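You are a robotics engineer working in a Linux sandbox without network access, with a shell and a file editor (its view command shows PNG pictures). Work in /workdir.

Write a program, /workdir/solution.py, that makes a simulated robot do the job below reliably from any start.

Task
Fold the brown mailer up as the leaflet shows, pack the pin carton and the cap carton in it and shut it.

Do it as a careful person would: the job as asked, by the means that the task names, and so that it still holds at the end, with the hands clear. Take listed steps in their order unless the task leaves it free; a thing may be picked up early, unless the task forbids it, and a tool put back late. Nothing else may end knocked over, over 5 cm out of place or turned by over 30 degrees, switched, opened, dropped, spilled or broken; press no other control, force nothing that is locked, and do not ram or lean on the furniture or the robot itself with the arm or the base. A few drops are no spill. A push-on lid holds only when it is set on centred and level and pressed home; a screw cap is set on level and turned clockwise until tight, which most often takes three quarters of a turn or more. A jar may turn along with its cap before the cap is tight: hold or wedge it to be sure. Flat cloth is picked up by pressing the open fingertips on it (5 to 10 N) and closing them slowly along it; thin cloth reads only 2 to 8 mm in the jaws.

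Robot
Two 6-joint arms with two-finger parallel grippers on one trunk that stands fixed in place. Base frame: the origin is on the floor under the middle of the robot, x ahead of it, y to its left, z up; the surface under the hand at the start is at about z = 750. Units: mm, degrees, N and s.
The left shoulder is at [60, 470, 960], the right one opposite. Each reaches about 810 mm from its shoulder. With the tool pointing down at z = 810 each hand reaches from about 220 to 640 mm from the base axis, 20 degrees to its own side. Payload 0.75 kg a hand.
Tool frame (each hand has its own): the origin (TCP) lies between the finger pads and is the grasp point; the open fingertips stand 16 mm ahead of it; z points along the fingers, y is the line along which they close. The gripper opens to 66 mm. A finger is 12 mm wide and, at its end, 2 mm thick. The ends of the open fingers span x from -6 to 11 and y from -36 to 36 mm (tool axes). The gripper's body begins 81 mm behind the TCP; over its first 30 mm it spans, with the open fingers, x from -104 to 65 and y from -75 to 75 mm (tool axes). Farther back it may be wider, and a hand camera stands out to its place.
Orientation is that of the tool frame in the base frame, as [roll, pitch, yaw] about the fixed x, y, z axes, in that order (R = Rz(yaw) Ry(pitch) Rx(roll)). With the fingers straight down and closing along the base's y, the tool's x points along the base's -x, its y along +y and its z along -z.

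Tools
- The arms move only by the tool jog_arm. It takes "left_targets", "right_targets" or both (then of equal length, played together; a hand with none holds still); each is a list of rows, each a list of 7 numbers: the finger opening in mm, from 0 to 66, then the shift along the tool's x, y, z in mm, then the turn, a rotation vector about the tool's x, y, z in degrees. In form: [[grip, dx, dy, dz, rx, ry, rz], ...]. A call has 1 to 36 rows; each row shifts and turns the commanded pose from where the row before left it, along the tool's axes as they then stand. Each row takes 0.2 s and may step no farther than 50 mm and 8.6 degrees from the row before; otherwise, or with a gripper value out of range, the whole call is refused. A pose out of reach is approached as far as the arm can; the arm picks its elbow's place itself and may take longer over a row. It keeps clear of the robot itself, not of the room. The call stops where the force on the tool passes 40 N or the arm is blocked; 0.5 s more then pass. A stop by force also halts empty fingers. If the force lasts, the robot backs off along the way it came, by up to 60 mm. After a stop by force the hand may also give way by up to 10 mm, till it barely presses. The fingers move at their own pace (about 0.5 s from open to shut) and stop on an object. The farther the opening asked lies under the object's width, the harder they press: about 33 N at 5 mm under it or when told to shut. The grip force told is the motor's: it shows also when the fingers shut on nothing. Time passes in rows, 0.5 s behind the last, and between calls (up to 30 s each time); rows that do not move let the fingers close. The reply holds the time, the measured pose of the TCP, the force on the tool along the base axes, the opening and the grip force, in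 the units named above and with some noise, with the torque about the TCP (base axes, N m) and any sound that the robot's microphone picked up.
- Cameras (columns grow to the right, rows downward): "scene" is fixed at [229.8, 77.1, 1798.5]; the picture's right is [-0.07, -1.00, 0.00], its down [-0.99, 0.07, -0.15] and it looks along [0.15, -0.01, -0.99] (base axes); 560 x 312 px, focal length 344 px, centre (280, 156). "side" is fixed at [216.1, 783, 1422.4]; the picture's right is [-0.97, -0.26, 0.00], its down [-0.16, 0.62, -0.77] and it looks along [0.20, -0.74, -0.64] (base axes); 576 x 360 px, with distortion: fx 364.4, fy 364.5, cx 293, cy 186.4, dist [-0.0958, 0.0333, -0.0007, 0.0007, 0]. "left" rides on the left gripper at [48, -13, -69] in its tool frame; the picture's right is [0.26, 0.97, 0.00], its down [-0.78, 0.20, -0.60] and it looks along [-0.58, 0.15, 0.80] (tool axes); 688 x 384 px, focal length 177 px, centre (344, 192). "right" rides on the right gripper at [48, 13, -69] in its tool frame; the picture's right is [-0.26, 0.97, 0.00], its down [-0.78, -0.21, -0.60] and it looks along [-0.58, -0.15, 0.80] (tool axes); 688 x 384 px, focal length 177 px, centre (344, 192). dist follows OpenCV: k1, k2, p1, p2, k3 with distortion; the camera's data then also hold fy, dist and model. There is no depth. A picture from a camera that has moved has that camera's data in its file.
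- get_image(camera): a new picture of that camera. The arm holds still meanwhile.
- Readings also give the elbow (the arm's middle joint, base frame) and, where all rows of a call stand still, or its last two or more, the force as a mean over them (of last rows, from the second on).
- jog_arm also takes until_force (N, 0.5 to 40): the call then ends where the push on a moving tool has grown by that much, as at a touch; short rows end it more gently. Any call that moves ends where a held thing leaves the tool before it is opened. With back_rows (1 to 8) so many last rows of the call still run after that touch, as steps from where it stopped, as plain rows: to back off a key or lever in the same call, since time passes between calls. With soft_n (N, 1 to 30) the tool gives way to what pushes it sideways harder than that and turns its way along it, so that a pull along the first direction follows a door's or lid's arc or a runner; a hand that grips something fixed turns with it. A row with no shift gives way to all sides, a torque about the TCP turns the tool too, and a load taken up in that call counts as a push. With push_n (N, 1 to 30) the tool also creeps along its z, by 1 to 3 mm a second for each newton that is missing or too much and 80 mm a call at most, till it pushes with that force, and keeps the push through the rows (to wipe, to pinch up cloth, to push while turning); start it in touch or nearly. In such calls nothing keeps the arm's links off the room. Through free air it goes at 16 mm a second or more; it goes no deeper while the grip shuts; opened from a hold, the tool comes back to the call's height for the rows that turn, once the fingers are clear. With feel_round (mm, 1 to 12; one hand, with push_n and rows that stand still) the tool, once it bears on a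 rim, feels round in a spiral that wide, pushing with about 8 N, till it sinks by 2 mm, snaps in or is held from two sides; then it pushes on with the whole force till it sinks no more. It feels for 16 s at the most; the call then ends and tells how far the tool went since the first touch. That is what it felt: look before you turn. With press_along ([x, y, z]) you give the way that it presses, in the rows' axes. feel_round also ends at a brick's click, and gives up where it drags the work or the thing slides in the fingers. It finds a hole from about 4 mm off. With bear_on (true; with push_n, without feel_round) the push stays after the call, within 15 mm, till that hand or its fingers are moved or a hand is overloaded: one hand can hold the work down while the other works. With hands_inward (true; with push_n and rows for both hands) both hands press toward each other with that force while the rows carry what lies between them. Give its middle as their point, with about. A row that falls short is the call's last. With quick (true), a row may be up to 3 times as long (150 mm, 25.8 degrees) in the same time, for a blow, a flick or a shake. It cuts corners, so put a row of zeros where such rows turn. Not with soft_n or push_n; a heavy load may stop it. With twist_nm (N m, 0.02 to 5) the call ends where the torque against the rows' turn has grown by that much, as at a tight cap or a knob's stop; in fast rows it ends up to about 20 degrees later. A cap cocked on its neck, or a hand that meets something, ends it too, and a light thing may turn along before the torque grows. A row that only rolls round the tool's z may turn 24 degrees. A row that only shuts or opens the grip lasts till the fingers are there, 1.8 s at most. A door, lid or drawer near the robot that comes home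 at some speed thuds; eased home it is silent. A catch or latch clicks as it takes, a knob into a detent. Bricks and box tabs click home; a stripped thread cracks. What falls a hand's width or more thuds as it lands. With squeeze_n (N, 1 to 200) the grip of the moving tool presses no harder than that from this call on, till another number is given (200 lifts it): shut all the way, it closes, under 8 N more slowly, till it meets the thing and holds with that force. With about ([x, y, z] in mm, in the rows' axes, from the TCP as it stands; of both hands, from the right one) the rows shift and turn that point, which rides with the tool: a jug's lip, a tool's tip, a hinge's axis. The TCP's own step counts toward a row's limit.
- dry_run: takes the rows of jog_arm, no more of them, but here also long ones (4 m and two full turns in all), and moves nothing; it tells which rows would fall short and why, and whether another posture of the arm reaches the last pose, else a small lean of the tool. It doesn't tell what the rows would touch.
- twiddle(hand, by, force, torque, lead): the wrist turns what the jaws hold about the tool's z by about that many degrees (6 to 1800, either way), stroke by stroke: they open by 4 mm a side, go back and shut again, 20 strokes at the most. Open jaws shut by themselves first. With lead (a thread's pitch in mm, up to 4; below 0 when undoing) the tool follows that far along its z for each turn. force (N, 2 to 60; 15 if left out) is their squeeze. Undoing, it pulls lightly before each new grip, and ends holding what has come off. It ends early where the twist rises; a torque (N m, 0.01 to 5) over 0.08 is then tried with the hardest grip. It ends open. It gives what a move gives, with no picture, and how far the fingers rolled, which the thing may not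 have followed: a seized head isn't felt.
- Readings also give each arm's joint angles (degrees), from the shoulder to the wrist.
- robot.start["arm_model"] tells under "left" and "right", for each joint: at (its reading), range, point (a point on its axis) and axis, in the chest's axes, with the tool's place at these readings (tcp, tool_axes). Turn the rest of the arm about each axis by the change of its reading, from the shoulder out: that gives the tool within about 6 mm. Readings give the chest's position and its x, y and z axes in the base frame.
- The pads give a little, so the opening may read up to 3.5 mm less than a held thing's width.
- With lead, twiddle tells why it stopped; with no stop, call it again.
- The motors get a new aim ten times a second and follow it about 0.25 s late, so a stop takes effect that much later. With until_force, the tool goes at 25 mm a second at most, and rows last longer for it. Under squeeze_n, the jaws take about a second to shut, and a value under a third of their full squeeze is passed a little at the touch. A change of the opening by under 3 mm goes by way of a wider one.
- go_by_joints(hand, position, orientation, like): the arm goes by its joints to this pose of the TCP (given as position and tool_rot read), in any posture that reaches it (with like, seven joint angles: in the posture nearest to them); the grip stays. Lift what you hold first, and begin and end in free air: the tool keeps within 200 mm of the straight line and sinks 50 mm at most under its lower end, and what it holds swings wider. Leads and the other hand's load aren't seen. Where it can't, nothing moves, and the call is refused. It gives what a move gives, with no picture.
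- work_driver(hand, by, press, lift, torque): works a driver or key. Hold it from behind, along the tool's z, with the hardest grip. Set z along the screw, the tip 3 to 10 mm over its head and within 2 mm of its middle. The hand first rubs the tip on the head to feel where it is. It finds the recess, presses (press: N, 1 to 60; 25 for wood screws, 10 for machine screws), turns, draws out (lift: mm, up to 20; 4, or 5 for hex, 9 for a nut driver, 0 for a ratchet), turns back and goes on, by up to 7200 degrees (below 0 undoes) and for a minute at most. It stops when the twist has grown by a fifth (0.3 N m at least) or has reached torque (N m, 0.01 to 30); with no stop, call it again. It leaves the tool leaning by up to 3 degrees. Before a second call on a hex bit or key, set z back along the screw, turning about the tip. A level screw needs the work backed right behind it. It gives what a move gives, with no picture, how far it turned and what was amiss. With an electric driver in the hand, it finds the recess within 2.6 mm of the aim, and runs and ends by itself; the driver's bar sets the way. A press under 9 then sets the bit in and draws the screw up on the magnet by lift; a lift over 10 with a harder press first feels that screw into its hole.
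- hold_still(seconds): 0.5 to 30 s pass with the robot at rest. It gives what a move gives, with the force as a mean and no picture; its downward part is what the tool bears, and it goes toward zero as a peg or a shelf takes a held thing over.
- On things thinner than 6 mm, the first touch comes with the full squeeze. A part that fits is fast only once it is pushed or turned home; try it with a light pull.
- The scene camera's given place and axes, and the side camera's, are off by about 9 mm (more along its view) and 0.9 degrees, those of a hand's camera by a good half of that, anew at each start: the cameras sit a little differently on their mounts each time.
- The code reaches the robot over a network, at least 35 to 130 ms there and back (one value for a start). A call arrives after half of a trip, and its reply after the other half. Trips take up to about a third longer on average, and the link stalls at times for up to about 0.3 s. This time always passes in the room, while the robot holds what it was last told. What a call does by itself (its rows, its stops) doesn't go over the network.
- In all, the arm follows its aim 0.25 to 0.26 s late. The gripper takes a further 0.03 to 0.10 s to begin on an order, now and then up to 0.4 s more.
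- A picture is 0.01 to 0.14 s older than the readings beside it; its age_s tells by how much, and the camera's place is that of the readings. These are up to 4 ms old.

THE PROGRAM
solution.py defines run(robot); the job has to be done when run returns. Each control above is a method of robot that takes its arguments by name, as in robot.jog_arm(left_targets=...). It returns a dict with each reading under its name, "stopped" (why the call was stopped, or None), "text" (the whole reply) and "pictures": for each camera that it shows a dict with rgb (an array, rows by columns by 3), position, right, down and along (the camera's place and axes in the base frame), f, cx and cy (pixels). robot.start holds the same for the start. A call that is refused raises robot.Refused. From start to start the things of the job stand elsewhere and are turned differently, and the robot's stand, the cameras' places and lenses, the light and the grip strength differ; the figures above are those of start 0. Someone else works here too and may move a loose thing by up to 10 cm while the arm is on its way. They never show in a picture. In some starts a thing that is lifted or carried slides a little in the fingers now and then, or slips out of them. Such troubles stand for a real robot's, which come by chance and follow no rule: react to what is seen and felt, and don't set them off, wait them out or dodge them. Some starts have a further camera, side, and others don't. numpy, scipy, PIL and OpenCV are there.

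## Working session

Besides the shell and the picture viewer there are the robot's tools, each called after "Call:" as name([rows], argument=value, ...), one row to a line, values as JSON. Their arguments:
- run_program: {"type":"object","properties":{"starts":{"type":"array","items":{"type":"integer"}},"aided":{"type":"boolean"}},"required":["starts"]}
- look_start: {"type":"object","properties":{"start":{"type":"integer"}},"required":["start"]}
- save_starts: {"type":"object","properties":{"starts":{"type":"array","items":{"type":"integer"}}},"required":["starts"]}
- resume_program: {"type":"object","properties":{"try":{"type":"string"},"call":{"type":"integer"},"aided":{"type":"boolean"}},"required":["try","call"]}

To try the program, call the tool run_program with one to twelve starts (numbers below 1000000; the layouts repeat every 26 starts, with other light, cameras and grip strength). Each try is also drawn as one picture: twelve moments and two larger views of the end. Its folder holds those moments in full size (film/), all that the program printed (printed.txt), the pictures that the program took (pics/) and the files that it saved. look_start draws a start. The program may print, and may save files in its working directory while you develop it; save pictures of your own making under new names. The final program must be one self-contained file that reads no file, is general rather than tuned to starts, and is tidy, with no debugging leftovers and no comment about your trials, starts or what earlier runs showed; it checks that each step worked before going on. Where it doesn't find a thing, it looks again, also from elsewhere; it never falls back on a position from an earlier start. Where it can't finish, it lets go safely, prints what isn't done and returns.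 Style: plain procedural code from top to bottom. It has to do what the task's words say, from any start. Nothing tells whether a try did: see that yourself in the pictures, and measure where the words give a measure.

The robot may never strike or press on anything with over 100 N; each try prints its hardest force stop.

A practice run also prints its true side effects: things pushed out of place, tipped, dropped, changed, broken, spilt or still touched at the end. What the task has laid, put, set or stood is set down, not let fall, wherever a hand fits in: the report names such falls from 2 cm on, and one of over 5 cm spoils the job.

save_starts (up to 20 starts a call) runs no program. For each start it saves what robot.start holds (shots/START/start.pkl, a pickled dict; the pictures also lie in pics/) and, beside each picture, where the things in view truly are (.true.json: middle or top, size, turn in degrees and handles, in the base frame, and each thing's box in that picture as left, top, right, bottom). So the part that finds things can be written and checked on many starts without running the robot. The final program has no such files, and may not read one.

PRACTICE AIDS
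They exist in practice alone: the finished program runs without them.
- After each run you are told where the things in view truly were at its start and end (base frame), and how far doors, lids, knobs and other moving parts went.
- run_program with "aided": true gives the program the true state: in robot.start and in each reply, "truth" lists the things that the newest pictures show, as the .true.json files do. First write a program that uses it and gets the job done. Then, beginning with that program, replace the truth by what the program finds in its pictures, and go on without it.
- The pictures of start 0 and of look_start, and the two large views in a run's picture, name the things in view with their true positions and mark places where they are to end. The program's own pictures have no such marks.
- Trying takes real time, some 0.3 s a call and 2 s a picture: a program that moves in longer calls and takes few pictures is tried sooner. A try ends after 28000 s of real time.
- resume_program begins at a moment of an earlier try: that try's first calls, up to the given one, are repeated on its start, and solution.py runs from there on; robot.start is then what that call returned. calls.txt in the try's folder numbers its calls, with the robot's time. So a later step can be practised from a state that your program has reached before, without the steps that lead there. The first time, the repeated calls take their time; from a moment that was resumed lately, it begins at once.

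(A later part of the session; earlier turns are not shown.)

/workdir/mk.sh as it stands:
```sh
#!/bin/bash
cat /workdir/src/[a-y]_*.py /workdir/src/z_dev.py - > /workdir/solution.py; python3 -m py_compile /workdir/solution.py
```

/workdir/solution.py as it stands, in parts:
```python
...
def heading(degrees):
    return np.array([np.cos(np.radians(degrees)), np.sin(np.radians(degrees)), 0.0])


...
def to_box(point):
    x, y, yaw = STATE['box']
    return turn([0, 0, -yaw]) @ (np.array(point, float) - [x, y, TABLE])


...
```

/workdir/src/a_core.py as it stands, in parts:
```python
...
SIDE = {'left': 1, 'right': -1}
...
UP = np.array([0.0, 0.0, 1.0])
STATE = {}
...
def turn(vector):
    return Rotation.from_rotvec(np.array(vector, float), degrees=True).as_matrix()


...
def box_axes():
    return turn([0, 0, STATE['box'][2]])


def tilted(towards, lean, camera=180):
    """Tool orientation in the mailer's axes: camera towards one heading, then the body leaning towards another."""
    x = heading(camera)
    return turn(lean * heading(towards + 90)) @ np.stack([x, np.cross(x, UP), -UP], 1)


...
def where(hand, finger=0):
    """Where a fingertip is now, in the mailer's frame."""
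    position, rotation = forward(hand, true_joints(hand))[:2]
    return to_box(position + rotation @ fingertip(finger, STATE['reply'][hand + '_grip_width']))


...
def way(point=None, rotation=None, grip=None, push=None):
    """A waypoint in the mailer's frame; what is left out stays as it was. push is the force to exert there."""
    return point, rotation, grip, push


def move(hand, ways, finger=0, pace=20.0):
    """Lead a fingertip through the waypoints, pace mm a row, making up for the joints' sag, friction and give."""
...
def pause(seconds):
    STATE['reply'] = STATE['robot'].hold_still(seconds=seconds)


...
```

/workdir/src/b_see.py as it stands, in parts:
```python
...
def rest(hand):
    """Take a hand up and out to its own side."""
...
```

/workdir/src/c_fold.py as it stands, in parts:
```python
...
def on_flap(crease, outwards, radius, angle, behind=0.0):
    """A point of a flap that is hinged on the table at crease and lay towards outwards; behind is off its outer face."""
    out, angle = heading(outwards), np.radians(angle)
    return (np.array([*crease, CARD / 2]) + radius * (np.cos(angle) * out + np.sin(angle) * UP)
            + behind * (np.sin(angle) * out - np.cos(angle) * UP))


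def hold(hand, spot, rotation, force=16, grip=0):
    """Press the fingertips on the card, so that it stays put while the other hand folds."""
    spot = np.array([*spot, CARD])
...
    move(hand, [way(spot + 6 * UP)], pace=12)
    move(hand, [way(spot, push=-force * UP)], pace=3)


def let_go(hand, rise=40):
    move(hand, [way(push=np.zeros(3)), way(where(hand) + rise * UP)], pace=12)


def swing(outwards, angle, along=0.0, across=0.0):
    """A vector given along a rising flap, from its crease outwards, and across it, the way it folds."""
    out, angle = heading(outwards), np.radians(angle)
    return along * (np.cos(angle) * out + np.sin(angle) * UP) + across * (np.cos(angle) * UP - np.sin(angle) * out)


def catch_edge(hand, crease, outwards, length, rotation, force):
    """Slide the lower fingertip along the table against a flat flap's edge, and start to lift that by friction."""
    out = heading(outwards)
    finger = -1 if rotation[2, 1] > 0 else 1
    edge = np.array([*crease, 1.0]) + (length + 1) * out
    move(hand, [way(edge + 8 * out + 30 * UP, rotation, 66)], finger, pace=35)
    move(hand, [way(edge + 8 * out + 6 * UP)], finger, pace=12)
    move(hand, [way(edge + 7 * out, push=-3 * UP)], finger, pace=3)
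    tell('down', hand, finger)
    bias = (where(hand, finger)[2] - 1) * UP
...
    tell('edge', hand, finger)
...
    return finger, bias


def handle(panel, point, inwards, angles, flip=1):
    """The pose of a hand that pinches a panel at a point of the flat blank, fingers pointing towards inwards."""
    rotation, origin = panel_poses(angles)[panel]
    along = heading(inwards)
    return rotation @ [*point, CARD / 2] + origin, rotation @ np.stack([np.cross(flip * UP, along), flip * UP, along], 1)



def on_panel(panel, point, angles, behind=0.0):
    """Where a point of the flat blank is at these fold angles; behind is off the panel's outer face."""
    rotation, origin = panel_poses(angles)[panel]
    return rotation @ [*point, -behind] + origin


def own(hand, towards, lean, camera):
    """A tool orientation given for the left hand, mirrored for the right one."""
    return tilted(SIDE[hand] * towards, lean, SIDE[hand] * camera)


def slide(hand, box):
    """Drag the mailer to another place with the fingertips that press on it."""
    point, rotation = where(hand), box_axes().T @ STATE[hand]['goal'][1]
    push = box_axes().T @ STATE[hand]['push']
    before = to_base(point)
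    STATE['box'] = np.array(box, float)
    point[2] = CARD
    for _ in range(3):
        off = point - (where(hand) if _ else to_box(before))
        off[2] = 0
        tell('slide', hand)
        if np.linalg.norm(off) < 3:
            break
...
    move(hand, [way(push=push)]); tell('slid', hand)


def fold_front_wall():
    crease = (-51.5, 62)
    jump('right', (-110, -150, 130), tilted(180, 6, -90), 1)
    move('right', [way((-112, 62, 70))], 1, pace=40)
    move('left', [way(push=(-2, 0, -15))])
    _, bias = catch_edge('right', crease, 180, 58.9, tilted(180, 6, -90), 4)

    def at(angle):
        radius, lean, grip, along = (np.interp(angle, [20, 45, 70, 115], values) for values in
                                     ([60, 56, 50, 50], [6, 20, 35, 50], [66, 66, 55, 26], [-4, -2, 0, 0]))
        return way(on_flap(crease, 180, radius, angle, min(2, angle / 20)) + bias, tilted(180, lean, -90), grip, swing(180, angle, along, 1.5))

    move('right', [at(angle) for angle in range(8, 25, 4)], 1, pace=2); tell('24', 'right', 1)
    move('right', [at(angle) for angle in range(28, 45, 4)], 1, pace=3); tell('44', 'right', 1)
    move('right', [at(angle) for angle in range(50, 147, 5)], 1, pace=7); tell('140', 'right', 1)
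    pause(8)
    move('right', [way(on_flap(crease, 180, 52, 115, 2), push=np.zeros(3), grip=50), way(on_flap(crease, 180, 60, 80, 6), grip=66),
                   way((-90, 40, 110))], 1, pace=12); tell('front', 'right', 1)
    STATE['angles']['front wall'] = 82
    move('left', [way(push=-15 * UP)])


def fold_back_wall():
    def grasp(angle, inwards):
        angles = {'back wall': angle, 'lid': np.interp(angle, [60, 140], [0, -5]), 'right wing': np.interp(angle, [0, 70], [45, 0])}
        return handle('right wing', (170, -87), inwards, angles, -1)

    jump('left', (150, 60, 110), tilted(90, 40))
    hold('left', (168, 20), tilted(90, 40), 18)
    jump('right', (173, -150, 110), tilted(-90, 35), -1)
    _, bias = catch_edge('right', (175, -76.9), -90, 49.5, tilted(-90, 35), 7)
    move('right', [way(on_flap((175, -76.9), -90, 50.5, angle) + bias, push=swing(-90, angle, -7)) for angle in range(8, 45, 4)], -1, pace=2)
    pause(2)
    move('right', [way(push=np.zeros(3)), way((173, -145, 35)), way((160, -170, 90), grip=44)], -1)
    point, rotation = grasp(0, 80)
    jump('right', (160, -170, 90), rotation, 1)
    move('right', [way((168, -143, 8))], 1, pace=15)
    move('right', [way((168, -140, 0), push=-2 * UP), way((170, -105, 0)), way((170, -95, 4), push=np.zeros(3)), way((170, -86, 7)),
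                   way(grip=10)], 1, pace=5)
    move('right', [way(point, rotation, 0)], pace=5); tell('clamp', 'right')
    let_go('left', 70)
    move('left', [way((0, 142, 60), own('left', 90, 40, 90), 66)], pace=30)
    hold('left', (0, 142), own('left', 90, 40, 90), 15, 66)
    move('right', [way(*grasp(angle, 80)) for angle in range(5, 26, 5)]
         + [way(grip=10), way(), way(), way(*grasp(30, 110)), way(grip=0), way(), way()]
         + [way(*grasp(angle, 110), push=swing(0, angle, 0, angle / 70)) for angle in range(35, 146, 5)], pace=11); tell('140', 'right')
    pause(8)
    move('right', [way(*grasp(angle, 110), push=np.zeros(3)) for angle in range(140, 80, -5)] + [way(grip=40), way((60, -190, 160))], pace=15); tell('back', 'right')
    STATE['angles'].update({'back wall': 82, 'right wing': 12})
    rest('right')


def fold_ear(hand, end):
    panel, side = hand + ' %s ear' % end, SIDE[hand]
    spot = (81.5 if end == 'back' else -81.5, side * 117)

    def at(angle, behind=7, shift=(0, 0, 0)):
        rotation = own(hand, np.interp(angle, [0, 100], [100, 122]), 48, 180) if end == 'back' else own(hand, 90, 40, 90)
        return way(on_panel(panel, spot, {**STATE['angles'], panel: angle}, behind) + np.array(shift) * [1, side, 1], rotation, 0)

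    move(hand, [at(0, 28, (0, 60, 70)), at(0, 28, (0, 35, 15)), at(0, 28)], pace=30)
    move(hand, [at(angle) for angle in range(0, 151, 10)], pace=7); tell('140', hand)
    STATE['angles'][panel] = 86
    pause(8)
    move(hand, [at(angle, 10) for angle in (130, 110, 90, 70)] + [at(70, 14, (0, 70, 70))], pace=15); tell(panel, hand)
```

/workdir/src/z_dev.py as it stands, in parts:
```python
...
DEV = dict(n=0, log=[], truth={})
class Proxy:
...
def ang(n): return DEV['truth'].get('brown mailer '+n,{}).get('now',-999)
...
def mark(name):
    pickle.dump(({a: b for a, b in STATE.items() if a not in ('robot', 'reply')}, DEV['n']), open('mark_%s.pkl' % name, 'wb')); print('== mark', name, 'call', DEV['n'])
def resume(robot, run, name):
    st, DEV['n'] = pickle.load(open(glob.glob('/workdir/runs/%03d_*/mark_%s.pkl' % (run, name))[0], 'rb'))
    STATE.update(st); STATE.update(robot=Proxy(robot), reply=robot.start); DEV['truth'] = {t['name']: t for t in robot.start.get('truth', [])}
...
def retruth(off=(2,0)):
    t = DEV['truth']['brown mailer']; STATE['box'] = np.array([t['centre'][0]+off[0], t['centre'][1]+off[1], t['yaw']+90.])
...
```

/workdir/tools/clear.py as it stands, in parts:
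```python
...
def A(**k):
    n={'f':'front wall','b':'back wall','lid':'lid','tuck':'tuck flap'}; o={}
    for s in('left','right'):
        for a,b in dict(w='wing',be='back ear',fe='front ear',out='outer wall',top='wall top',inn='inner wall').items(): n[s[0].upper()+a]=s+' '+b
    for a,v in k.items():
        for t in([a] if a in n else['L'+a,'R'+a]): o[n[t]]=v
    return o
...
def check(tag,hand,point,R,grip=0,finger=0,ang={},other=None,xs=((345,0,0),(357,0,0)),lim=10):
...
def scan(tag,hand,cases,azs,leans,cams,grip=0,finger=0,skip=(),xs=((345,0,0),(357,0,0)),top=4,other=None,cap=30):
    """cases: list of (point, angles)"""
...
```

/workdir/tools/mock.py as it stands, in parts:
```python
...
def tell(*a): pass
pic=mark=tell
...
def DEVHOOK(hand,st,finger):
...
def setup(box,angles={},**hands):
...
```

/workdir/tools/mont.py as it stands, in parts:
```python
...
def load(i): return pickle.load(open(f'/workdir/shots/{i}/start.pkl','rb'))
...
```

Call:
resume_program(try="031_start5", call=51, aided=true)

```text
start 5: the program ran to its end; ended at 153 s after 20 calls; force stops 0; side effects: sample mailer left side is still touched; sample mailer left roll is still touched; picture: runs/032_start5/film.png
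truly, at the start (base frame, mm): brown mailer middle [347.0, 13.0, 751.0], turned -97.0 degrees; pin carton middle [307.0, 330.0, 758.0], turned -135.0 degrees; brown mailer inside top [351.0, 13.0, 753.0], turned -97.0 degrees; cap carton middle [402.0, -326.0, 759.0], turned 80.0 degrees; brown mailer right inner wall middle [324.0, -168.0, 751.0], turned to -0.0 degrees (shut 90.0, open 0.0); brown mailer right wall top middle [328.0, -136.0, 751.0], turned to -0.0 degrees (shut 90.0, open 0.0); brown mailer left outer wall middle [363.0, 130.0, 751.0], turned to -0.0 degrees (shut 90.0, open 0.0); brown mailer right back ear middle [412.0, -103.0, 751.0], turned to 0.0 degrees (shut 90.0, open 0.0); brown mailer left front ear middle [282.0, 130.0, 751.0], turned to -0.0 degrees (shut 90.0, open 0.0); brown mailer right outer wall middle [332.0, -104.0, 751.0], turned to -0.0 degrees (shut 90.0, open 0.0); brown mailer left wall top middle [367.0, 163.0, 751.0], turned to -0.0 degrees (shut 90.0, open 0.0); brown mailer left inner wall middle [371.0, 195.0, 751.0], turned to -0.0 degrees (shut 90.0, open 0.0); brown mailer left back ear middle [440.0, 110.0, 751.0], turned to 0.0 degrees (shut 90.0, open 0.0); brown mailer right lid wing middle [494.0, -105.0, 751.0], turned to 0.0 degrees (shut 90.0, open 0.0); brown mailer front wall middle [267.0, 24.0, 751.0], turned to 0.0 degrees (shut 90.0, open 0.0); brown mailer right front ear middle [255.0, -83.0, 751.0], turned to -0.0 degrees (shut 90.0, open 0.0)
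truly, at the end (base frame, mm): brown mailer middle [377.0, 4.0, 752.0], turned -89.0 degrees; pin carton middle [307.0, 330.0, 758.0], turned -135.0 degrees; brown mailer inside top [381.0, 4.0, 753.0], turned -89.0 degrees; cap carton middle [402.0, -326.0, 759.0], turned 80.0 degrees; brown mailer left wall top middle [375.0, 155.0, 752.0], turned to 2.7 degrees (shut 90.0, open 0.0); brown mailer left outer wall middle [376.0, 122.0, 751.0], turned to -0.2 degrees (shut 90.0, open 0.0); brown mailer left inner wall middle [375.0, 187.0, 753.0], turned to -0.0 degrees (shut 90.0, open 0.0); brown mailer left back ear middle [433.0, 112.0, 779.0], turned to -0.0 degrees (shut 90.0, open 0.0); brown mailer left front ear middle [296.0, 110.0, 752.0], turned to 1.2 degrees (shut 90.0, open 0.0); brown mailer left lid wing middle [450.0, 103.0, 859.0], turned to 0.3 degrees (shut 90.0, open 0.0); brown mailer front wall middle [297.0, 3.0, 752.0], turned to 0.1 degrees (shut 90.0, open 0.0); brown mailer back wall middle [435.0, 5.0, 781.0], turned to 78.0 degrees (shut 90.0, open 0.0); brown mailer lid middle [451.0, 5.0, 858.0], turned to 0.6 degrees (shut 90.0, open 0.0); brown mailer tuck flap middle [466.0, 5.0, 933.0], turned to 0.2 degrees (shut 90.0, open 0.0); brown mailer right front ear middle [299.0, -104.0, 752.0], turned to 0.1 degrees (shut 90.0, open 0.0); brown mailer right lid wing middle [449.0, -93.0, 859.0], turned to 8.8 degrees (shut 90.0, open 0.0)
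truly, parts that move: brown mailer right inner wall turns from 90 (shut) to 0 (open) degrees: -0 at the start, -1.1 to -0 on the way, -0.2 at the end; brown mailer right wall top turns from 90 (shut) to 0 (open) degrees: -0 at the start, -1.3 to -0 on the way, -0.2 at the end; brown mailer left outer wall turns from 90 (shut) to 0 (open) degrees: -0 at the start, -1.8 to 4.8 on the way, -0.2 at the end; brown mailer right back ear turns from 90 (shut) to 0 (open) degrees: 0 at the start, -6.7 to 0.1 on the way, -1 at the end; brown mailer left front ear turns from 90 (shut) to 0 (open) degrees: -0 at the start, -0 to 4.6 on the way, 1.2 at the end; brown mailer right outer wall turns from 90 (shut) to 0 (open) degrees: -0 at the start, -1.6 to 0.2 on the way, 0.2 at the end; brown mailer left wall top turns from 90 (shut) to 0 (open) degrees: -0 at the start, -0 to 6.2 on the way, 2.7 at the end; brown mailer left inner wall turns from 90 (shut) to 0 (open) degrees: -0 at the start, -0 to -0 on the way, -0 at the end
53 pic scene  [-5 2 2 y-1] Lfe=1 Ltop=2 b=81 lid=1
53 slide l(-7 154 8) e(-0.3 1.0 5.5) F(-1 2 26) [-29 15 2 y-8] Lfe=1 Ltop=2 b=81 lid=1
54 slide l(2 144 8) e(2.3 1.5 5.5) F(-3 8 20) [-10 1 2 y-4] Lfe=1 Ltop=1 b=78
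55 slid l(2 144 8) e(2.3 1.4 5.4) F(-0 -1 22) [-10 1 2 y-4] Lfe=1 Ltop=1 b=78
56 pic scene  [-10 1 2 y-4] Lfe=1 Ltop=1 b=78
56 true [-2 0 2 y0] Lfe=1 Ltop=1 b=78
62 down r(-120 62 0) e(-1.1 -0.5 -0.8) F(1 1 4) [-2 0 2 y0] Lfe=1 Ltop=2 b=78
63 edge r(-108 60 0) e(3.4 -2.5 -0.1) F(-8 -4 1) [2 1 2 y2] Lfe=1 Ltop=2 b=78
65 24 r(-103 58 17) e(3.6 -4.2 -6.2) F(-8 -0 -2) [10 5 13 y4 t4] Lfe=1 Lout=-2 Ltop=6 b=78 f=10
66 44 r(-71 55 39) e(21.9 -6.9 0.5) F(0 0 -2) [11 4 2 y5] Lfe=1 Ltop=3 b=78
67 140 r(-9 59 27) e(2.8 -3.3 -4.2) F(0 2 0) [11 4 2 y5] Lfe=1 Ltop=3 b=78
69 front r(-90 40 109) e(-0.4 0.2 -0.8) F(1 2 -0) [10 4 2 y5] Lfe=1 Ltop=3 Rlidw=9 b=78
71 pic scene  [10 4 2 y5] Lfe=1 Ltop=3 Rlidw=9 b=78
== mark front call 71
```

```bash
cd /workdir
cat > tools/t5.py <<'E'
exec(open('/workdir/tools/clear.py').read()); exec(open('/workdir/src/c_fold.py').read())
xs=((375,0,0),)
for sp in((22,60),(22,72),(15,72),(10,60)):
  for pb in (22,-25):
    scan('hold %s %d'%(sp,pb),'left',[((*sp,4),A(b=80,f=f)) for f in (90,143)],range(70,131,10),(35,42,48),(180,90,-90,-135,135,0),top=4,xs=xs,other=(on_flap((-51.5,pb),180,50,145,2),tilted(180,50,-90),26,1))
E
python3 tools/t5.py
```

```text
hold (22, 60) 22 [(5, 90, 48, 180), (3, 90, 48, 90), (2, 90, 35, 180), (1, 90, 42, 180)]
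hold (22, 60) -25 [(5, 90, 48, 180), (3, 90, 48, 90), (2, 90, 35, 180), (2, 90, 48, 0)]
hold (22, 72) 22 [(9, 90, 48, 90), (7, 90, 42, 180), (7, 90, 42, -90), (7, 90, 48, 180)]
hold (22, 72) -25 [(9, 90, 48, 90), (9, 90, 48, 0), (7, 90, 42, 180), (7, 90, 42, -90)]
hold (15, 72) 22 [(6, 80, 42, -90), (6, 90, 42, 180), (6, 80, 48, 90), (6, 90, 48, 180)]
hold (15, 72) -25 [(8, 80, 48, 0), (6, 80, 42, -90), (6, 90, 42, 180), (6, 80, 48, 90)]
hold (10, 60) 22 [(5, 80, 48, 180), (2, 70, 42, 180), (2, 80, 48, 90), (1, 70, 35, 90)]
hold (10, 60) -25 [(5, 80, 48, 180), (2, 70, 42, 180), (2, 80, 48, 90), (2, 80, 48, 0)]
```

```bash
cd /workdir; python3 - <<'E'
s=open('/workdir/src/c_fold.py').read()
s=s.replace("crease = (-51.5, 62)","crease = (-51.5, 28)").replace("way((-112, 62, 70))","way((-112, 28, 70))").replace("way((-90, 40, 110))","way((-90, 10, 110))")
s=s.replace("(-2, 0, -15)","(-2, 0, -17)")
s=s.replace("""    rest('right')
""","""    rest('right')
    let_go('left', 20)
    move('left', [way((22, 120, 30), own('left', 90, 44, 90), 0)])
    hold('left', (22, 74), own('left', 90, 44, 90), 12)
""")
open('/workdir/src/c_fold.py','w').write(s)
E
python3 tools/mock.py <<'E'
setup((345,0,0)); fold_back_wall(); slide('left',(375,0,0)); fold_front_wall(); move('right',[way((-90,-150,130))],pace=30)
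SKIP={'right front ear','right back ear'}
fold_ear('right','front'); fold_ear('right','back'); SKIP=set()
R=own('right',100,28,90)
move('right',[way((-10,-150,130),R,0),way((-10,-60,90))],pace=30); hold('right',(-10,-25),R,12)
let_go('left',20); move('left',[way((0,170,60))]); SKIP={'left front ear','left back ear'};fold_ear('left','front'); fold_ear('left','back')
E
./mk.sh <<'E'
def trial(robot):
    resume(robot,31,'back'); STATE['angles'].update({'back wall': 82, 'right wing': 12}); rest('right')
    let_go('left', 20); pic('scene'); retruth()
    move('left', [way((22, 120, 30), own('left', 90, 44, 90), 0)])
    hold('left', (22, 74), own('left', 90, 44, 90), 12)
    slide('left',(375,0,STATE['box'][2])); pic('scene'); retruth(); tell('true')
    fold_front_wall(); pic('scene'); mark('front')
    if ang('front wall')<60: return
    retruth()
    move('right',[way((-90,-150,130))],pace=30); fold_ear('right','front'); fold_ear('right','back');  pic('scene'); mark('rears')
    R=own('right',100,28,90)
    move('right',[way((-10,-150,130),R,0),way((-10,-60,90))],pace=30); hold('right',(-10,-25),R,12)
    let_go('left',20); move('left',[way((0,170,60))]); pic('scene'); retruth(); fold_ear('left','front'); fold_ear('left','back'); pic('scene'); pic('side'); mark('ears')
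E
```

```text
fold_back_wall:116 r JUMP q7=159 
fold_back_wall:118 r move q7=158 
fold_back_wall:133>hold:14 l move rail/Lwing 0@1
fold_back_wall:133>hold:15 l move rail/Lwing 0@0
fold_back_wall:133>hold:16 l move rail/Lwing 5@0; f/Lback ear 7@2
slide:77 l move rail/Lwing 7@2; f/Lback ear 7@5
slide:78 l move f/Lback ear 7@0; rail/Lwing 7@0
fold_front_wall:85 l move f/Lback ear 7@0; rail/Lwing 7@0
fold_front_wall:86>catch_edge:39 r move dummy/OTHER 22@2
fold_front_wall:86>catch_edge:41 r move dummy/OTHER 23@0
fold_front_wall:100 l move f/Lback ear 7@0; rail/Lwing 7@0
fold_ear:144 r move q6=11..48 
fold_ear:145 r move rail/Rwing 3@14
fold_ear:148 r move rail/Rwing 3@1
hold:14 r move rail/Rwing 5@1
hold:15 r move rail/lid 5@1; rail/Rwing 1@1; f/Rfront ear 4@1
hold:16 r move f/Rfront ear 1@2; rail/lid 4@2; rail/Rwing 1@2
let_go:20 l move f/Lback ear 7@0; rail/Lwing 0@5
```

```bash
cd /workdir; cat > tools/t5.py <<'E'
exec(open('/workdir/tools/clear.py').read()); exec(open('/workdir/src/c_fold.py').read())
xs=((375,0,0),)
an=A(b=82,f=82,be=88,fe=88,Rw=10)
for sp in((0,-30),(0,-45),(-10,-35),(8,-35),(0,-15)):
    scan('hold %s'%(sp,),'right',[((*sp,z),an) for z in (4,30)],range(-180,-79,15),(10,17,24,31),(180,90,-90,-135,135,0,-45),top=6,xs=xs,other=((0,85,20),tilted(180,15,180),10,0))
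for c in(180,0):
  for la in(0,10,20):
    for p,l,g in(((0,93,53),50,55),((0,70,52),35,49),((0,74,30),20,36),((0,85,18),0,10)):
        check('%d %d %d'%(c,la,l),'left',p,turn([0,-la,0])@tilted(90,l,c),g,0,an,xs=xs)
E
python3 tools/t5.py
```

```text
hold (0, -30) [(3, -120, 24, -135), (3, -105, 24, -45), (2, -120, 24, 90), (2, -120, 24, -45), (0, -135, 24, 135), (0, -120, 24, 135)]
hold (0, -45) [(2, -135, 17, -135), (2, -120, 17, -45), (2, -105, 17, -45), (1, -135, 17, 135), (0, -105, 10, 135), (0, -90, 10, 135)]
hold (-10, -35) [(1, -105, 17, -45), (0, -120, 17, 135), (0, -105, 17, 90), (0, -105, 17, -135), (0, -105, 17, 135), (0, -90, 17, 90)]
hold (8, -35) [(4, -120, 24, -45), (1, -135, 24, -135), (1, -135, 24, 135), (1, -135, 24, -45), (0, -105, 17, 90), (0, -105, 17, 135)]
hold (0, -15) [(4, -105, 31, -45), (0, -105, 31, 90), (0, -105, 31, -135), (0, -105, 31, 135), (0, -90, 31, 180), (0, -90, 31, 90)]
180 0 50 [ 31. 113. -87.  40.  40.] 
180 0 35 [ 31. 103. -53.  33.   1.] dummy/Lwing 9
180 0 20 [ 35.  94. -23.  39. -29.] dummy/Lwing 0; motor/lid 9; motor/Lwing 3
180 0 0 [ 42.  80.   0.  58. -50.] f+1/Lback ear 4; f+1/Lfront ear 4; f-1/Lback ear 7; f-1/Lfront ear 7; dummy/lid 0; dummy/tuck flap 0; dummy/Lwing 0; motor/lid 3; motor/tuck flap 7; motor/Lwing 3
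180 10 50 [  29.  118. -101.   35.   59.] 
180 10 35 [ 28. 109. -60.  21.  12.] 
180 10 20 [ 32. 101. -13.  26. -36.] dummy/Lwing 5
180 10 0 [ 38.  88.  11.  49. -61.] f+1/Lback ear 5; f+1/Lfront ear 4; f-1/Lback ear 8; f-1/Lfront ear 7; dummy/lid 0; dummy/tuck flap 0; dummy/Lwing 0
180 20 50 [  28.  122. -119.   32.   83.] 
180 20 35 [ 27. 114. -86.  11.  41.] 
180 20 20 [ 30. 107.  10.  16. -58.] 
180 20 0 [ 37.  94.  26.  42. -76.] f+1/Lback ear 9; f+1/Lfront ear 4; f-1/Lfront ear 6; dummy/lid 3; dummy/tuck flap 3; dummy/Lwing 7
0 0 50 [  31.  114.  -88.   39. -139.] 
0 0 35 BAD[  30.  104.  -54.   32. -178.] cam/Lwing 5
0 0 20 [ 34.  96. -23.  38. 151.] cam/lid 8; cam/Lwing 2
0 0 0 [ 41.  81.   0.  57. 129.] f+1/Lback ear 7; f+1/Lfront ear 7; f-1/Lback ear 4; f-1/Lfront ear 4; cam/lid 2; cam/Lwing 2
0 10 50 [  29.  119. -103.   34. -119.] 
0 10 35 [  28.  110.  -61.   21. -167.] 
0 10 20 [ 31. 102. -13.  26. 143.] 
0 10 0 [ 38.  89.  11.  48. 119.] f+1/Lback ear 8; f+1/Lfront ear 7; f-1/Lback ear 6; f-1/Lfront ear 4
0 20 50 [  28.  123. -121.   33.  -96.] 
0 20 35 [  26.  115.  -90.   10. -135.] 
0 20 20 [ 30. 108.  11.  15. 120.] 
0 20 0 [ 36.  95.  26.  41. 103.] f+1/Lfront ear 6; f-1/Lfront ear 4
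```

```bash
cd /workdir; python3 - <<'E'
s=open('/workdir/src/c_fold.py').read()
s=s.replace("""    move('left', [way((22, 120, 30), own('left', 90, 44, 90), 0)])
    hold('left', (22, 74), own('left', 90, 44, 90), 12)""","""    move('left', [way((0, 190, 60), own('left', 90, 44, 180), 0), way((20, 130, 35))])
    hold('left', (20, 74), own('left', 90, 44, 180), 14)""")
s=s.replace("""    move(hand, [way(spot + 30 * UP, rotation, grip)], pace=35)
    move(hand, [way(spot + 6 * UP)], pace=12)""","""    move(hand, [way(spot + 10 * UP - 25 * rotation[:, 2], rotation, grip)], pace=35)
    move(hand, [way(spot + 8 * UP)], pace=12)""")
s=s.replace("way(where(hand) + rise * UP)], pace=12)","way(where(hand) + 10 * UP),\n                way(where(hand) + 10 * UP - rise * box_axes().T @ STATE[hand]['goal'][1][:, 2])], pace=15)")
s=s.replace("else own(hand, 90, 40, 90)","else own(hand, 100, 22, 110)")
s+='''

def clamp_front_wall(hand):
    """Pinch the front wall from above and press it down, which holds the box and leaves its inside free."""
    side = SIDE[hand]
    point, rotation = handle('front wall', (-84, 36 * side), -28 * side, {'front wall': 85}, side)
    back = -rotation[:, 2]
    move(hand, [way(point + 70 * back + [-10, 0, 0], rotation, 50)], pace=30)
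    move(hand, [way(point)], pace=15)
    move(hand, [way(grip=10), way(grip=0), way(), way()], pace=10); tell('clamp', hand)
    move(hand, [way(push=-14 * UP)]); tell('press', hand)


def release_front_wall(hand):
    back = -box_axes().T @ STATE[hand]['goal'][1][:, 2]
    move(hand, [way(push=np.zeros(3)), way(grip=50), way(), way(where(hand) + 75 * back + [-10, 0, 0])], pace=20)


def roll_side_wall(hand):
    side = SIDE[hand]
    inner, outer = hand + ' inner wall', hand + ' outer wall'

    def bent(up, over):
        return {outer: up, hand + ' wall top': over / 2, inner: over / 2}

    rotation = own(hand, 90, 33, 180)
    finger, bias = catch_edge(hand, (-22, 151 * side), 90 * side, 59, rotation, 6)
    move(hand, [way(on_flap((-22, 151 * side), 90 * side, 60, angle) + bias, push=swing(90 * side, angle, -6))
                for angle in range(8, 41, 4)], finger, pace=2); tell('peel', hand, finger)
    for up, over, reach in ((8, 45, 52), (25, 55, 44), (50, 70, 40), (70, 82, 40), (88, 92, 40)):
        move(hand, [way(on_panel(inner, (-15, (154 + reach) * side), bent(up, over), 1), own(hand, 90, 45, 180), 50, np.zeros(3))], finger, pace=6)
        tell('push %d %d' % (up, over), hand, finger)
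    pause(8)
    move(hand, [way((-15, 110 * side, 100)), way((-15, 190 * side, 110), grip=66), way((-15, 215 * side, 70))], finger, pace=15); tell('set', hand, finger)
    mark('set' + hand); pic('side')


def comb(hand):
    side = SIDE[hand]
    inner, outer = hand + ' inner wall', hand + ' outer wall'

    def bent(up, over):
        return {outer: up, hand + ' wall top': over / 2, inner: over / 2}

    finger = side
    move(hand, [way((-5, 160 * side, 85), own(hand, 90, 48, 180), 55)], finger, pace=15)
    for up, over, reach, lean, tilt in ((55, 65, 35, 48, 0), (68, 92, 35, 48, 0), (90, 92, 35, 35, 6), (90, 115, 35, 27, 10), (90, 135, 37, 20, 14),
                                        (90, 160, 40, 8, 20), (90, 174, 42, 0, 24)):
        point = on_panel(inner, (-5, (154 + reach) * side), bent(up, over), 1)
        grip = min(55, (90.5 - side * point[1]) / np.cos(np.radians(lean)) - 2) if up == 90 else 50
        move(hand, [way(point, turn([0, -tilt, 0]) @ own(hand, 90, lean, 180), grip)], finger, pace=5); tell('comb %d %d g%d' % (up, over, grip), hand, finger)
    move(hand, [way((-5, 84.8 * side, 18), grip=0), way(), way(), way()], pace=5); tell('pinch', hand)
    move(hand, [way(grip=30), way(), way((-35, 84.8 * side, 90))], pace=15); tell('done', hand)
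'''
open('/workdir/src/c_fold.py','w').write(s)
E
python3 tools/mock.py <<'E'
setup((345,0,0)); fold_back_wall(); slide('left',(375,0,0)); fold_front_wall(); move('right',[way((-90,-150,130))],pace=30)
SKIP={'right front ear','right back ear'}
fold_ear('right','front'); fold_ear('right','back'); SKIP={'front wall'}
move('right',[way((-70,-150,130))]); clamp_front_wall('right')
let_go('left',100);  SKIP={'left front ear','left back ear'};fold_ear('left','front'); fold_ear('left','back'); SKIP=set()
roll_side_wall('left'); comb('left'); print(own('left',90,30,180)[:,1])
E
```

```text
fold_back_wall:117 r JUMP q7=159 
fold_back_wall:119 r move q7=158 
fold_back_wall:134>hold:15 l move motor/Lwing 5@2
fold_back_wall:134>hold:16 l move motor/Lwing 5@2; f/Lback ear 7@3
slide:78 l move motor/Lwing 5@1; f/Lback ear 7@4
slide:79 l move f/Lback ear 7@0; motor/Lwing 5@0
fold_front_wall:86 l move f/Lback ear 7@0; motor/Lwing 5@0
fold_front_wall:101 l move f/Lback ear 7@0; motor/Lwing 5@0
fold_ear:146 r move rail/Rwing 7@13; f/front wall 4@18
fold_ear:149 r move rail/Rwing 6@1
let_go:20 l move f/Lback ear 7@0; motor/Lwing 5@0
fold_ear:146 l move f/front wall 4@18; dummy/OTHER 17@18
comb:200 l move rail/OTHER 15@5; dummy/tuck flap 3@5
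comb:200 l move rail/OTHER 5@2; dummy/tuck flap 0@0
comb:200 l move rail/OTHER 2@0; dummy/tuck flap 0@0
comb:200 l move f/Lfront ear 0@4; rail/OTHER 13@0; dummy/tuck flap 1@0; t/Lfront ear 7@4
comb:200 l move f/Lfront ear 0@0; t/Lfront ear 2@2
comb:201 l move f/Lfront ear 0@0; t/Lfront ear 0@0
comb:202 l move rail/OTHER 2@7
[ 0.  1. -0.]
```

```bash
cd /workdir; python3 - <<'E'
s=open('/workdir/src/c_fold.py').read()
s=s.replace("    finger = side\n","    finger = -side\n").replace("(-84, 36 * side), -28 * side","(-84, 38 * side), -32 * side")
s=s.replace("hold('left', (20, 74), own('left', 90, 44, 180), 14)","hold('left', (20, 76), own('left', 93, 46, 180), 14)")
s=s.replace("for angle in range(0, 151, 10)], pace=7)","for angle in range(0, 146, 9)], pace=7)")
open('/workdir/src/c_fold.py','w').write(s)
E
python3 tools/mock.py <<'E'
setup((375,0,0),A(f=82,b=82,Rw=10,be=86,fe=86),right=((-70,-150,130),tilted(0,0),0),left=((0,200,100),tilted(90,30),0))
SKIP={'front wall'}
clamp_front_wall('right'); SKIP=set()
roll_side_wall('left'); comb('left')
E
./mk.sh <<'E'
def trial(robot):
    resume(robot,31,'back'); STATE['angles'].update({'back wall': 82, 'right wing': 12}); rest('right')
    let_go('left', 20); pic('scene'); retruth()
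    move('left', [way((0, 190, 60), own('left', 90, 44, 180), 0), way((20, 130, 35))])
    hold('left', (20, 76), own('left', 93, 46, 180), 14)
    slide('left',(375,0,STATE['box'][2])); pic('scene'); retruth(); tell('true')
    fold_front_wall(); pic('scene'); mark('front')
    if ang('front wall')<60: return
    retruth()
    move('right',[way((-90,-150,130))],pace=30); fold_ear('right','front'); fold_ear('right','back');  pic('scene'); mark('rears')
    move('right',[way((-70,-150,130))]); clamp_front_wall('right')
    let_go('left',100); pic('scene'); retruth(); fold_ear('left','front'); fold_ear('left','back'); pic('scene'); pic('side'); mark('ears')
E
```

```text
comb:200 l move t/Lfront ear 2@5
comb:200 l move t/Lfront ear 2@2
comb:200 l move t/Lfront ear 0@2; t/Lback ear 7@2
comb:200 l move t/Lfront ear 0@3; f/Lfront ear 6@3
comb:200 l move f/Lfront ear 1@2; t/Lfront ear 0@2
comb:201 l move f/Lfront ear 0@0; t/Lfront ear 0@0
comb:202 l move rail/OTHER 12@7
```

Call:
resume_program(try="031_start5", call=51, aided=true)

```text
start 5: the program ran to its end; ended at 168 s after 27 calls; force stops 0; side effects: sample mailer is still touched; picture: runs/033_start5/film.png
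truly, at the start (base frame, mm): brown mailer middle [347.0, 13.0, 751.0], turned -97.0 degrees; pin carton middle [307.0, 330.0, 758.0], turned -135.0 degrees; brown mailer inside top [351.0, 13.0, 753.0], turned -97.0 degrees; cap carton middle [402.0, -326.0, 759.0], turned 80.0 degrees; brown mailer right inner wall middle [324.0, -168.0, 751.0], turned to -0.0 degrees (shut 90.0, open 0.0); brown mailer right wall top middle [328.0, -136.0, 751.0], turned to -0.0 degrees (shut 90.0, open 0.0); brown mailer left outer wall middle [363.0, 130.0, 751.0], turned to -0.0 degrees (shut 90.0, open 0.0); brown mailer right back ear middle [412.0, -103.0, 751.0], turned to 0.0 degrees (shut 90.0, open 0.0); brown mailer left front ear middle [282.0, 130.0, 751.0], turned to -0.0 degrees (shut 90.0, open 0.0); brown mailer right outer wall middle [332.0, -104.0, 751.0], turned to -0.0 degrees (shut 90.0, open 0.0); brown mailer left wall top middle [367.0, 163.0, 751.0], turned to -0.0 degrees (shut 90.0, open 0.0); brown mailer left inner wall middle [371.0, 195.0, 751.0], turned to -0.0 degrees (shut 90.0, open 0.0); brown mailer left back ear middle [440.0, 110.0, 751.0], turned to 0.0 degrees (shut 90.0, open 0.0); brown mailer right lid wing middle [494.0, -105.0, 751.0], turned to 0.0 degrees (shut 90.0, open 0.0); brown mailer front wall middle [267.0, 24.0, 751.0], turned to 0.0 degrees (shut 90.0, open 0.0); brown mailer right front ear middle [255.0, -83.0, 751.0], turned to -0.0 degrees (shut 90.0, open 0.0)
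truly, at the end (base frame, mm): brown mailer middle [377.0, 2.0, 751.0], turned -96.0 degrees; pin carton middle [307.0, 330.0, 758.0], turned -135.0 degrees; brown mailer inside top [381.0, 1.0, 753.0], turned -96.0 degrees; cap carton middle [402.0, -326.0, 759.0], turned 80.0 degrees; brown mailer left outer wall middle [391.0, 119.0, 752.0], turned to 0.3 degrees (shut 90.0, open 0.0); brown mailer left back ear middle [447.0, 102.0, 779.0], turned to -0.0 degrees (shut 90.0, open 0.0); brown mailer left wall top middle [394.0, 151.0, 752.0], turned to 0.9 degrees (shut 90.0, open 0.0); brown mailer left inner wall middle [398.0, 183.0, 753.0], turned to -0.0 degrees (shut 90.0, open 0.0); brown mailer back wall middle [435.0, -5.0, 780.0], turned to 76.5 degrees (shut 90.0, open 0.0); brown mailer left front ear middle [310.0, 117.0, 752.0], turned to 1.0 degrees (shut 90.0, open 0.0); brown mailer left lid wing middle [465.0, 91.0, 858.0], turned to 0.3 degrees (shut 90.0, open 0.0); brown mailer front wall middle [297.0, 11.0, 752.0], turned to 0.8 degrees (shut 90.0, open 0.0); brown mailer lid middle [454.0, -7.0, 858.0], turned to 0.3 degrees (shut 90.0, open 0.0); brown mailer tuck flap middle [471.0, -9.0, 931.0], turned to 0.2 degrees (shut 90.0, open 0.0); brown mailer right front ear middle [286.0, -96.0, 752.0], turned to 0.0 degrees (shut 90.0, open 0.0); brown mailer right lid wing middle [439.0, -104.0, 858.0], turned to 8.8 degrees (shut 90.0, open 0.0)
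truly, parts that move: brown mailer right inner wall turns from 90 (shut) to 0 (open) degrees: -0 at the start, -0.3 to -0 on the way, -0.2 at the end; brown mailer right wall top turns from 90 (shut) to 0 (open) degrees: -0 at the start, -0.3 to -0 on the way, -0.1 at the end; brown mailer left outer wall turns from 90 (shut) to 0 (open) degrees: -0 at the start, -0.2 to 0.3 on the way, 0.3 at the end; brown mailer right back ear turns from 90 (shut) to 0 (open) degrees: 0 at the start, -1 to 0 on the way, -1 at the end; brown mailer left front ear turns from 90 (shut) to 0 (open) degrees: -0 at the start, -0 to 1.2 on the way, 1 at the end; brown mailer right outer wall turns from 90 (shut) to 0 (open) degrees: -0 at the start, -0 to 0.3 on the way, 0.1 at the end; brown mailer left wall top turns from 90 (shut) to 0 (open) degrees: -0 at the start, -0 to 2.1 on the way, 0.9 at the end; brown mailer left inner wall turns from 90 (shut) to 0 (open) degrees: -0 at the start, -0 to -0 on the way, -0 at the end
54 pic scene  [-2 0 2 y-1] Lfe=1 Ltop=1 Rlidw=9 b=80 lid=1
58 slide l(-9 87 5) e(-2.7 2.0 2.1) F(-4 1 19) [-29 9 1 y0] Lfe=1 Ltop=1 b=80 lid=1
59 slide l(14 77 5) e(-3.8 -0.9 2.1) F(-8 2 17) [-7 -2 1 y-1] Lfe=1 b=77
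60 slide l(14 77 5) e(-3.0 -0.8 2.6) F(-9 -1 18) [-6 -2 1 y-1] Lfe=1 b=77
62 slid l(20 81 5) e(2.8 2.8 2.6) F(2 -2 16) [0 1 1 y-1] Lfe=1 b=76
63 pic scene  [0 1 1 y-1] Lfe=1 b=76
63 true [-2 0 1 y0] Lfe=1 b=76
69 down r(-118 26 0) e(0.2 -1.7 -0.8) F(-1 -4 3) [-2 1 1 y0] Lfe=1 b=76
70 edge r(-111 27 -0) e(0.8 -1.3 -0.3) F(-8 -1 2) [-2 1 1 y0] Lfe=1 b=76
72 24 r(-106 24 17) e(-0.1 -4.4 -7.0) F(-8 -3 -3) [1 0 2 y2] b=76 f=16
73 44 r(-72 22 38) e(21.6 -6.1 0.1) F(-1 -1 0) [1 0 1 y2] b=76
74 140 r(-8 25 28) e(3.8 -2.8 -2.9) F(1 -1 -1) [1 0 1 y2] b=76
76 front r(-91 11 109) e(-1.0 1.2 -1.4) F(1 4 -1) [0 1 1 y3] Rlidw=9 b=76
78 pic scene  [0 1 1 y3] Rlidw=9 b=76
== mark front call 78
```

```bash
cd /workdir; python3 - <<'E'
s=open('/workdir/src/c_fold.py').read()
a=s.index("def catch_edge"); b=s.index("def handle")
s=s[:a]+'''def peel(hand, crease, outwards, length, rotation, force):
    """Bend a flat flap up a little: the lower fingertip slides along the table, leans on its edge and lifts it by friction."""
    out = heading(outwards)
    finger = -1 if rotation[2, 1] > 0 else 1
    edge = np.array([*crease, 1.0]) + (length + 1) * out
    move(hand, [way(edge + 8 * out + 30 * UP, rotation, 66)], finger, pace=35)
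    move(hand, [way(edge + 8 * out + 6 * UP)], finger, pace=12)
    move(hand, [way(edge + 7 * out, push=-3 * UP)], finger, pace=3)
    tell('down', hand, finger)
    bias = (where(hand, finger)[2] - 1) * UP
    move(hand, [way(edge + bias, push=-2 * UP - 1.5 * out), way(push=-1.5 * UP - force * out)], finger, pace=3)
    tell('edge', hand, finger)
    move(hand, [way(edge + bias + 4 * UP, push=-force * out)], finger, pace=1)
    move(hand, [way(on_flap(crease, outwards, length + 1, angle) + bias, push=swing(outwards, angle, -force, 1))
                for angle in range(8, 49, 4)], finger, pace=2.5)
    tell('peel', hand, finger)
    pause(2)
    move(hand, [way(push=np.zeros(3)), way(on_flap(crease, outwards, length + 18, 36))], finger, pace=10)
    tell('set', hand, finger)
    return finger


'''+s[b:]
a=s.index("    _, bias = catch_edge('right', crease, 180"); b=s.index("    pause(8)\n    move('right', [way(on_flap(crease, 180, 52")
s=s[:a]+'''    peel('right', crease, 180, 58.9, tilted(180, 6, -90), 4.5)
    move('left', [way(push=-15 * UP)])
    move('right', [way((-122, 28, 20), tilted(180, 14, -90)), way((-120, 28, 5))], 1, pace=10); tell('low', 'right', 1)

    def at(angle):
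        lean, grip = (np.interp(angle, [5, 40, 70, 115], values) for values in ([18, 30, 38, 50], [66, 66, 55, 26]))
        return way(on_flap(crease, 180, 47, angle), tilted(180, lean, -90), grip, swing(180, angle, 0, angle / 70))

    move('right', [at(angle) for angle in range(4, 45, 5)], 1, pace=5); tell('44', 'right', 1)
    move('right', [at(angle) for angle in range(50, 146, 5)], 1, pace=7); tell('140', 'right', 1)
'''+s[b:]
s=s.replace("""    STATE['angles']['front wall'] = 82
    move('left', [way(push=-15 * UP)])""","""    STATE['angles']['front wall'] = 82""")
a=s.index("    _, bias = catch_edge('right', (175"); b=s.index("    point, rotation = grasp(0, 80)")
s=s[:a]+'''    peel('right', (175, -76.9), -90, 49.5, tilted(-90, 35), 7)
    move('right', [way((160, -170, 90), grip=44)], -1)
'''+s[b:]
a=s.index("def roll_side_wall")
s=s[:a]+'''def roll_side_wall(hand):
    side = SIDE[hand]
    inner, outer = hand + ' inner wall', hand + ' outer wall'

    def bent(up, over):
        return {outer: up, hand + ' wall top': over / 2, inner: over / 2}

    peel(hand, (-22, 151 * side), 90 * side, 59, own(hand, 90, 33, 180), 6)
    finger = -side
    move(hand, [way((-10, 230 * side, 40), own(hand, 90, 46, 180), 0), way((-10, 222 * side, 7))], finger, pace=15); tell('low', hand, finger)
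    mark('low' + hand)
    for up, over, reach, lean, tilt, grip in ((0, 6, 46, 46, 0, 0), (10, 15, 44, 46, 0, 0), (30, 35, 42, 46, 0, 0), (50, 60, 40, 48, 0, 0), (62, 78, 38, 48, 0, 55),
            (70, 92, 36, 48, 0, 50), (90, 92, 35, 35, 6, 0), (90, 115, 35, 27, 10, 0), (90, 135, 37, 20, 14, 0), (90, 160, 40, 8, 20, 0), (90, 174, 42, 0, 24, 0)):
        point = on_panel(inner, (0, (154 + reach) * side), bent(up, over), 1)
        if up == 90:
            grip = min(55, (90.5 - side * point[1]) / np.cos(np.radians(lean)) - 2)
        move(hand, [way(point, turn([0, -tilt, 0]) @ own(hand, 90, lean, 180), grip)], finger, pace=5); tell('comb %d %d g%d' % (up, over, grip), hand, finger)
    move(hand, [way((0, 84.8 * side, 18), grip=0), way(), way(), way()], pace=5); tell('pinch', hand)
    move(hand, [way(grip=30), way(), way((-25, 86 * side, 70)), way((-40, 150 * side, 110))], pace=15); tell('done', hand)
'''
s=s.replace("""    for _ in range(3):
        off = point - (where(hand) if _ else to_box(before))
        off[2] = 0
        tell('slide', hand)
        if np.linalg.norm(off) < 3:
            break
        move(hand, [way(point, rotation, push=-12 * UP + (4 + _) * off / np.linalg.norm(off))], pace=6)
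""","""    off = point - to_box(before)
    move(hand, [way(point, rotation, push=-7 * UP + 4 * off / np.linalg.norm(off))], pace=6)
""")
open('/workdir/src/c_fold.py','w').write(s)
E
python3 tools/mock.py <<'E'
setup((375,0,0),A(b=80,Rw=10),left=((20,76,3),own('left',93,46,180),0))
fold_front_wall()
E
./mk.sh <<'E'
def trial(robot):
    resume(robot,33,'slid')
    retruth(); tell('true')
    fold_front_wall(); pic('scene'); mark('front')
    if ang('front wall')<60: return
    retruth()
    move('right',[way((-90,-150,130))],pace=30); fold_ear('right','front'); fold_ear('right','back');  pic('scene'); mark('rears')
    move('right',[way((-70,-150,130))]); clamp_front_wall('right')
    let_go('left',100); pic('scene'); retruth(); fold_ear('left','front'); fold_ear('left','back'); pic('scene'); pic('side'); mark('ears')
E
cat >> src/z_dev.py <<'E'
def resume_pic(robot, run, n):
    st = pickle.load(open(glob.glob('/workdir/runs/%03d_*/p%d_*.pkl' % (run, n))[0], 'rb'))[1]; DEV['n'] = n
    STATE.update(st); STATE.update(robot=Proxy(robot), reply=robot.start); DEV['truth'] = {t['name']: t for t in robot.start.get('truth', [])}
E
sed -n '/^def trial/,$p' solution.py | sed "s/resume(robot,33,'slid')/resume_pic(robot,33,63)/" > /tmp/t.py; ./mk.sh < /tmp/t.py
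```

```text
(no output)
```

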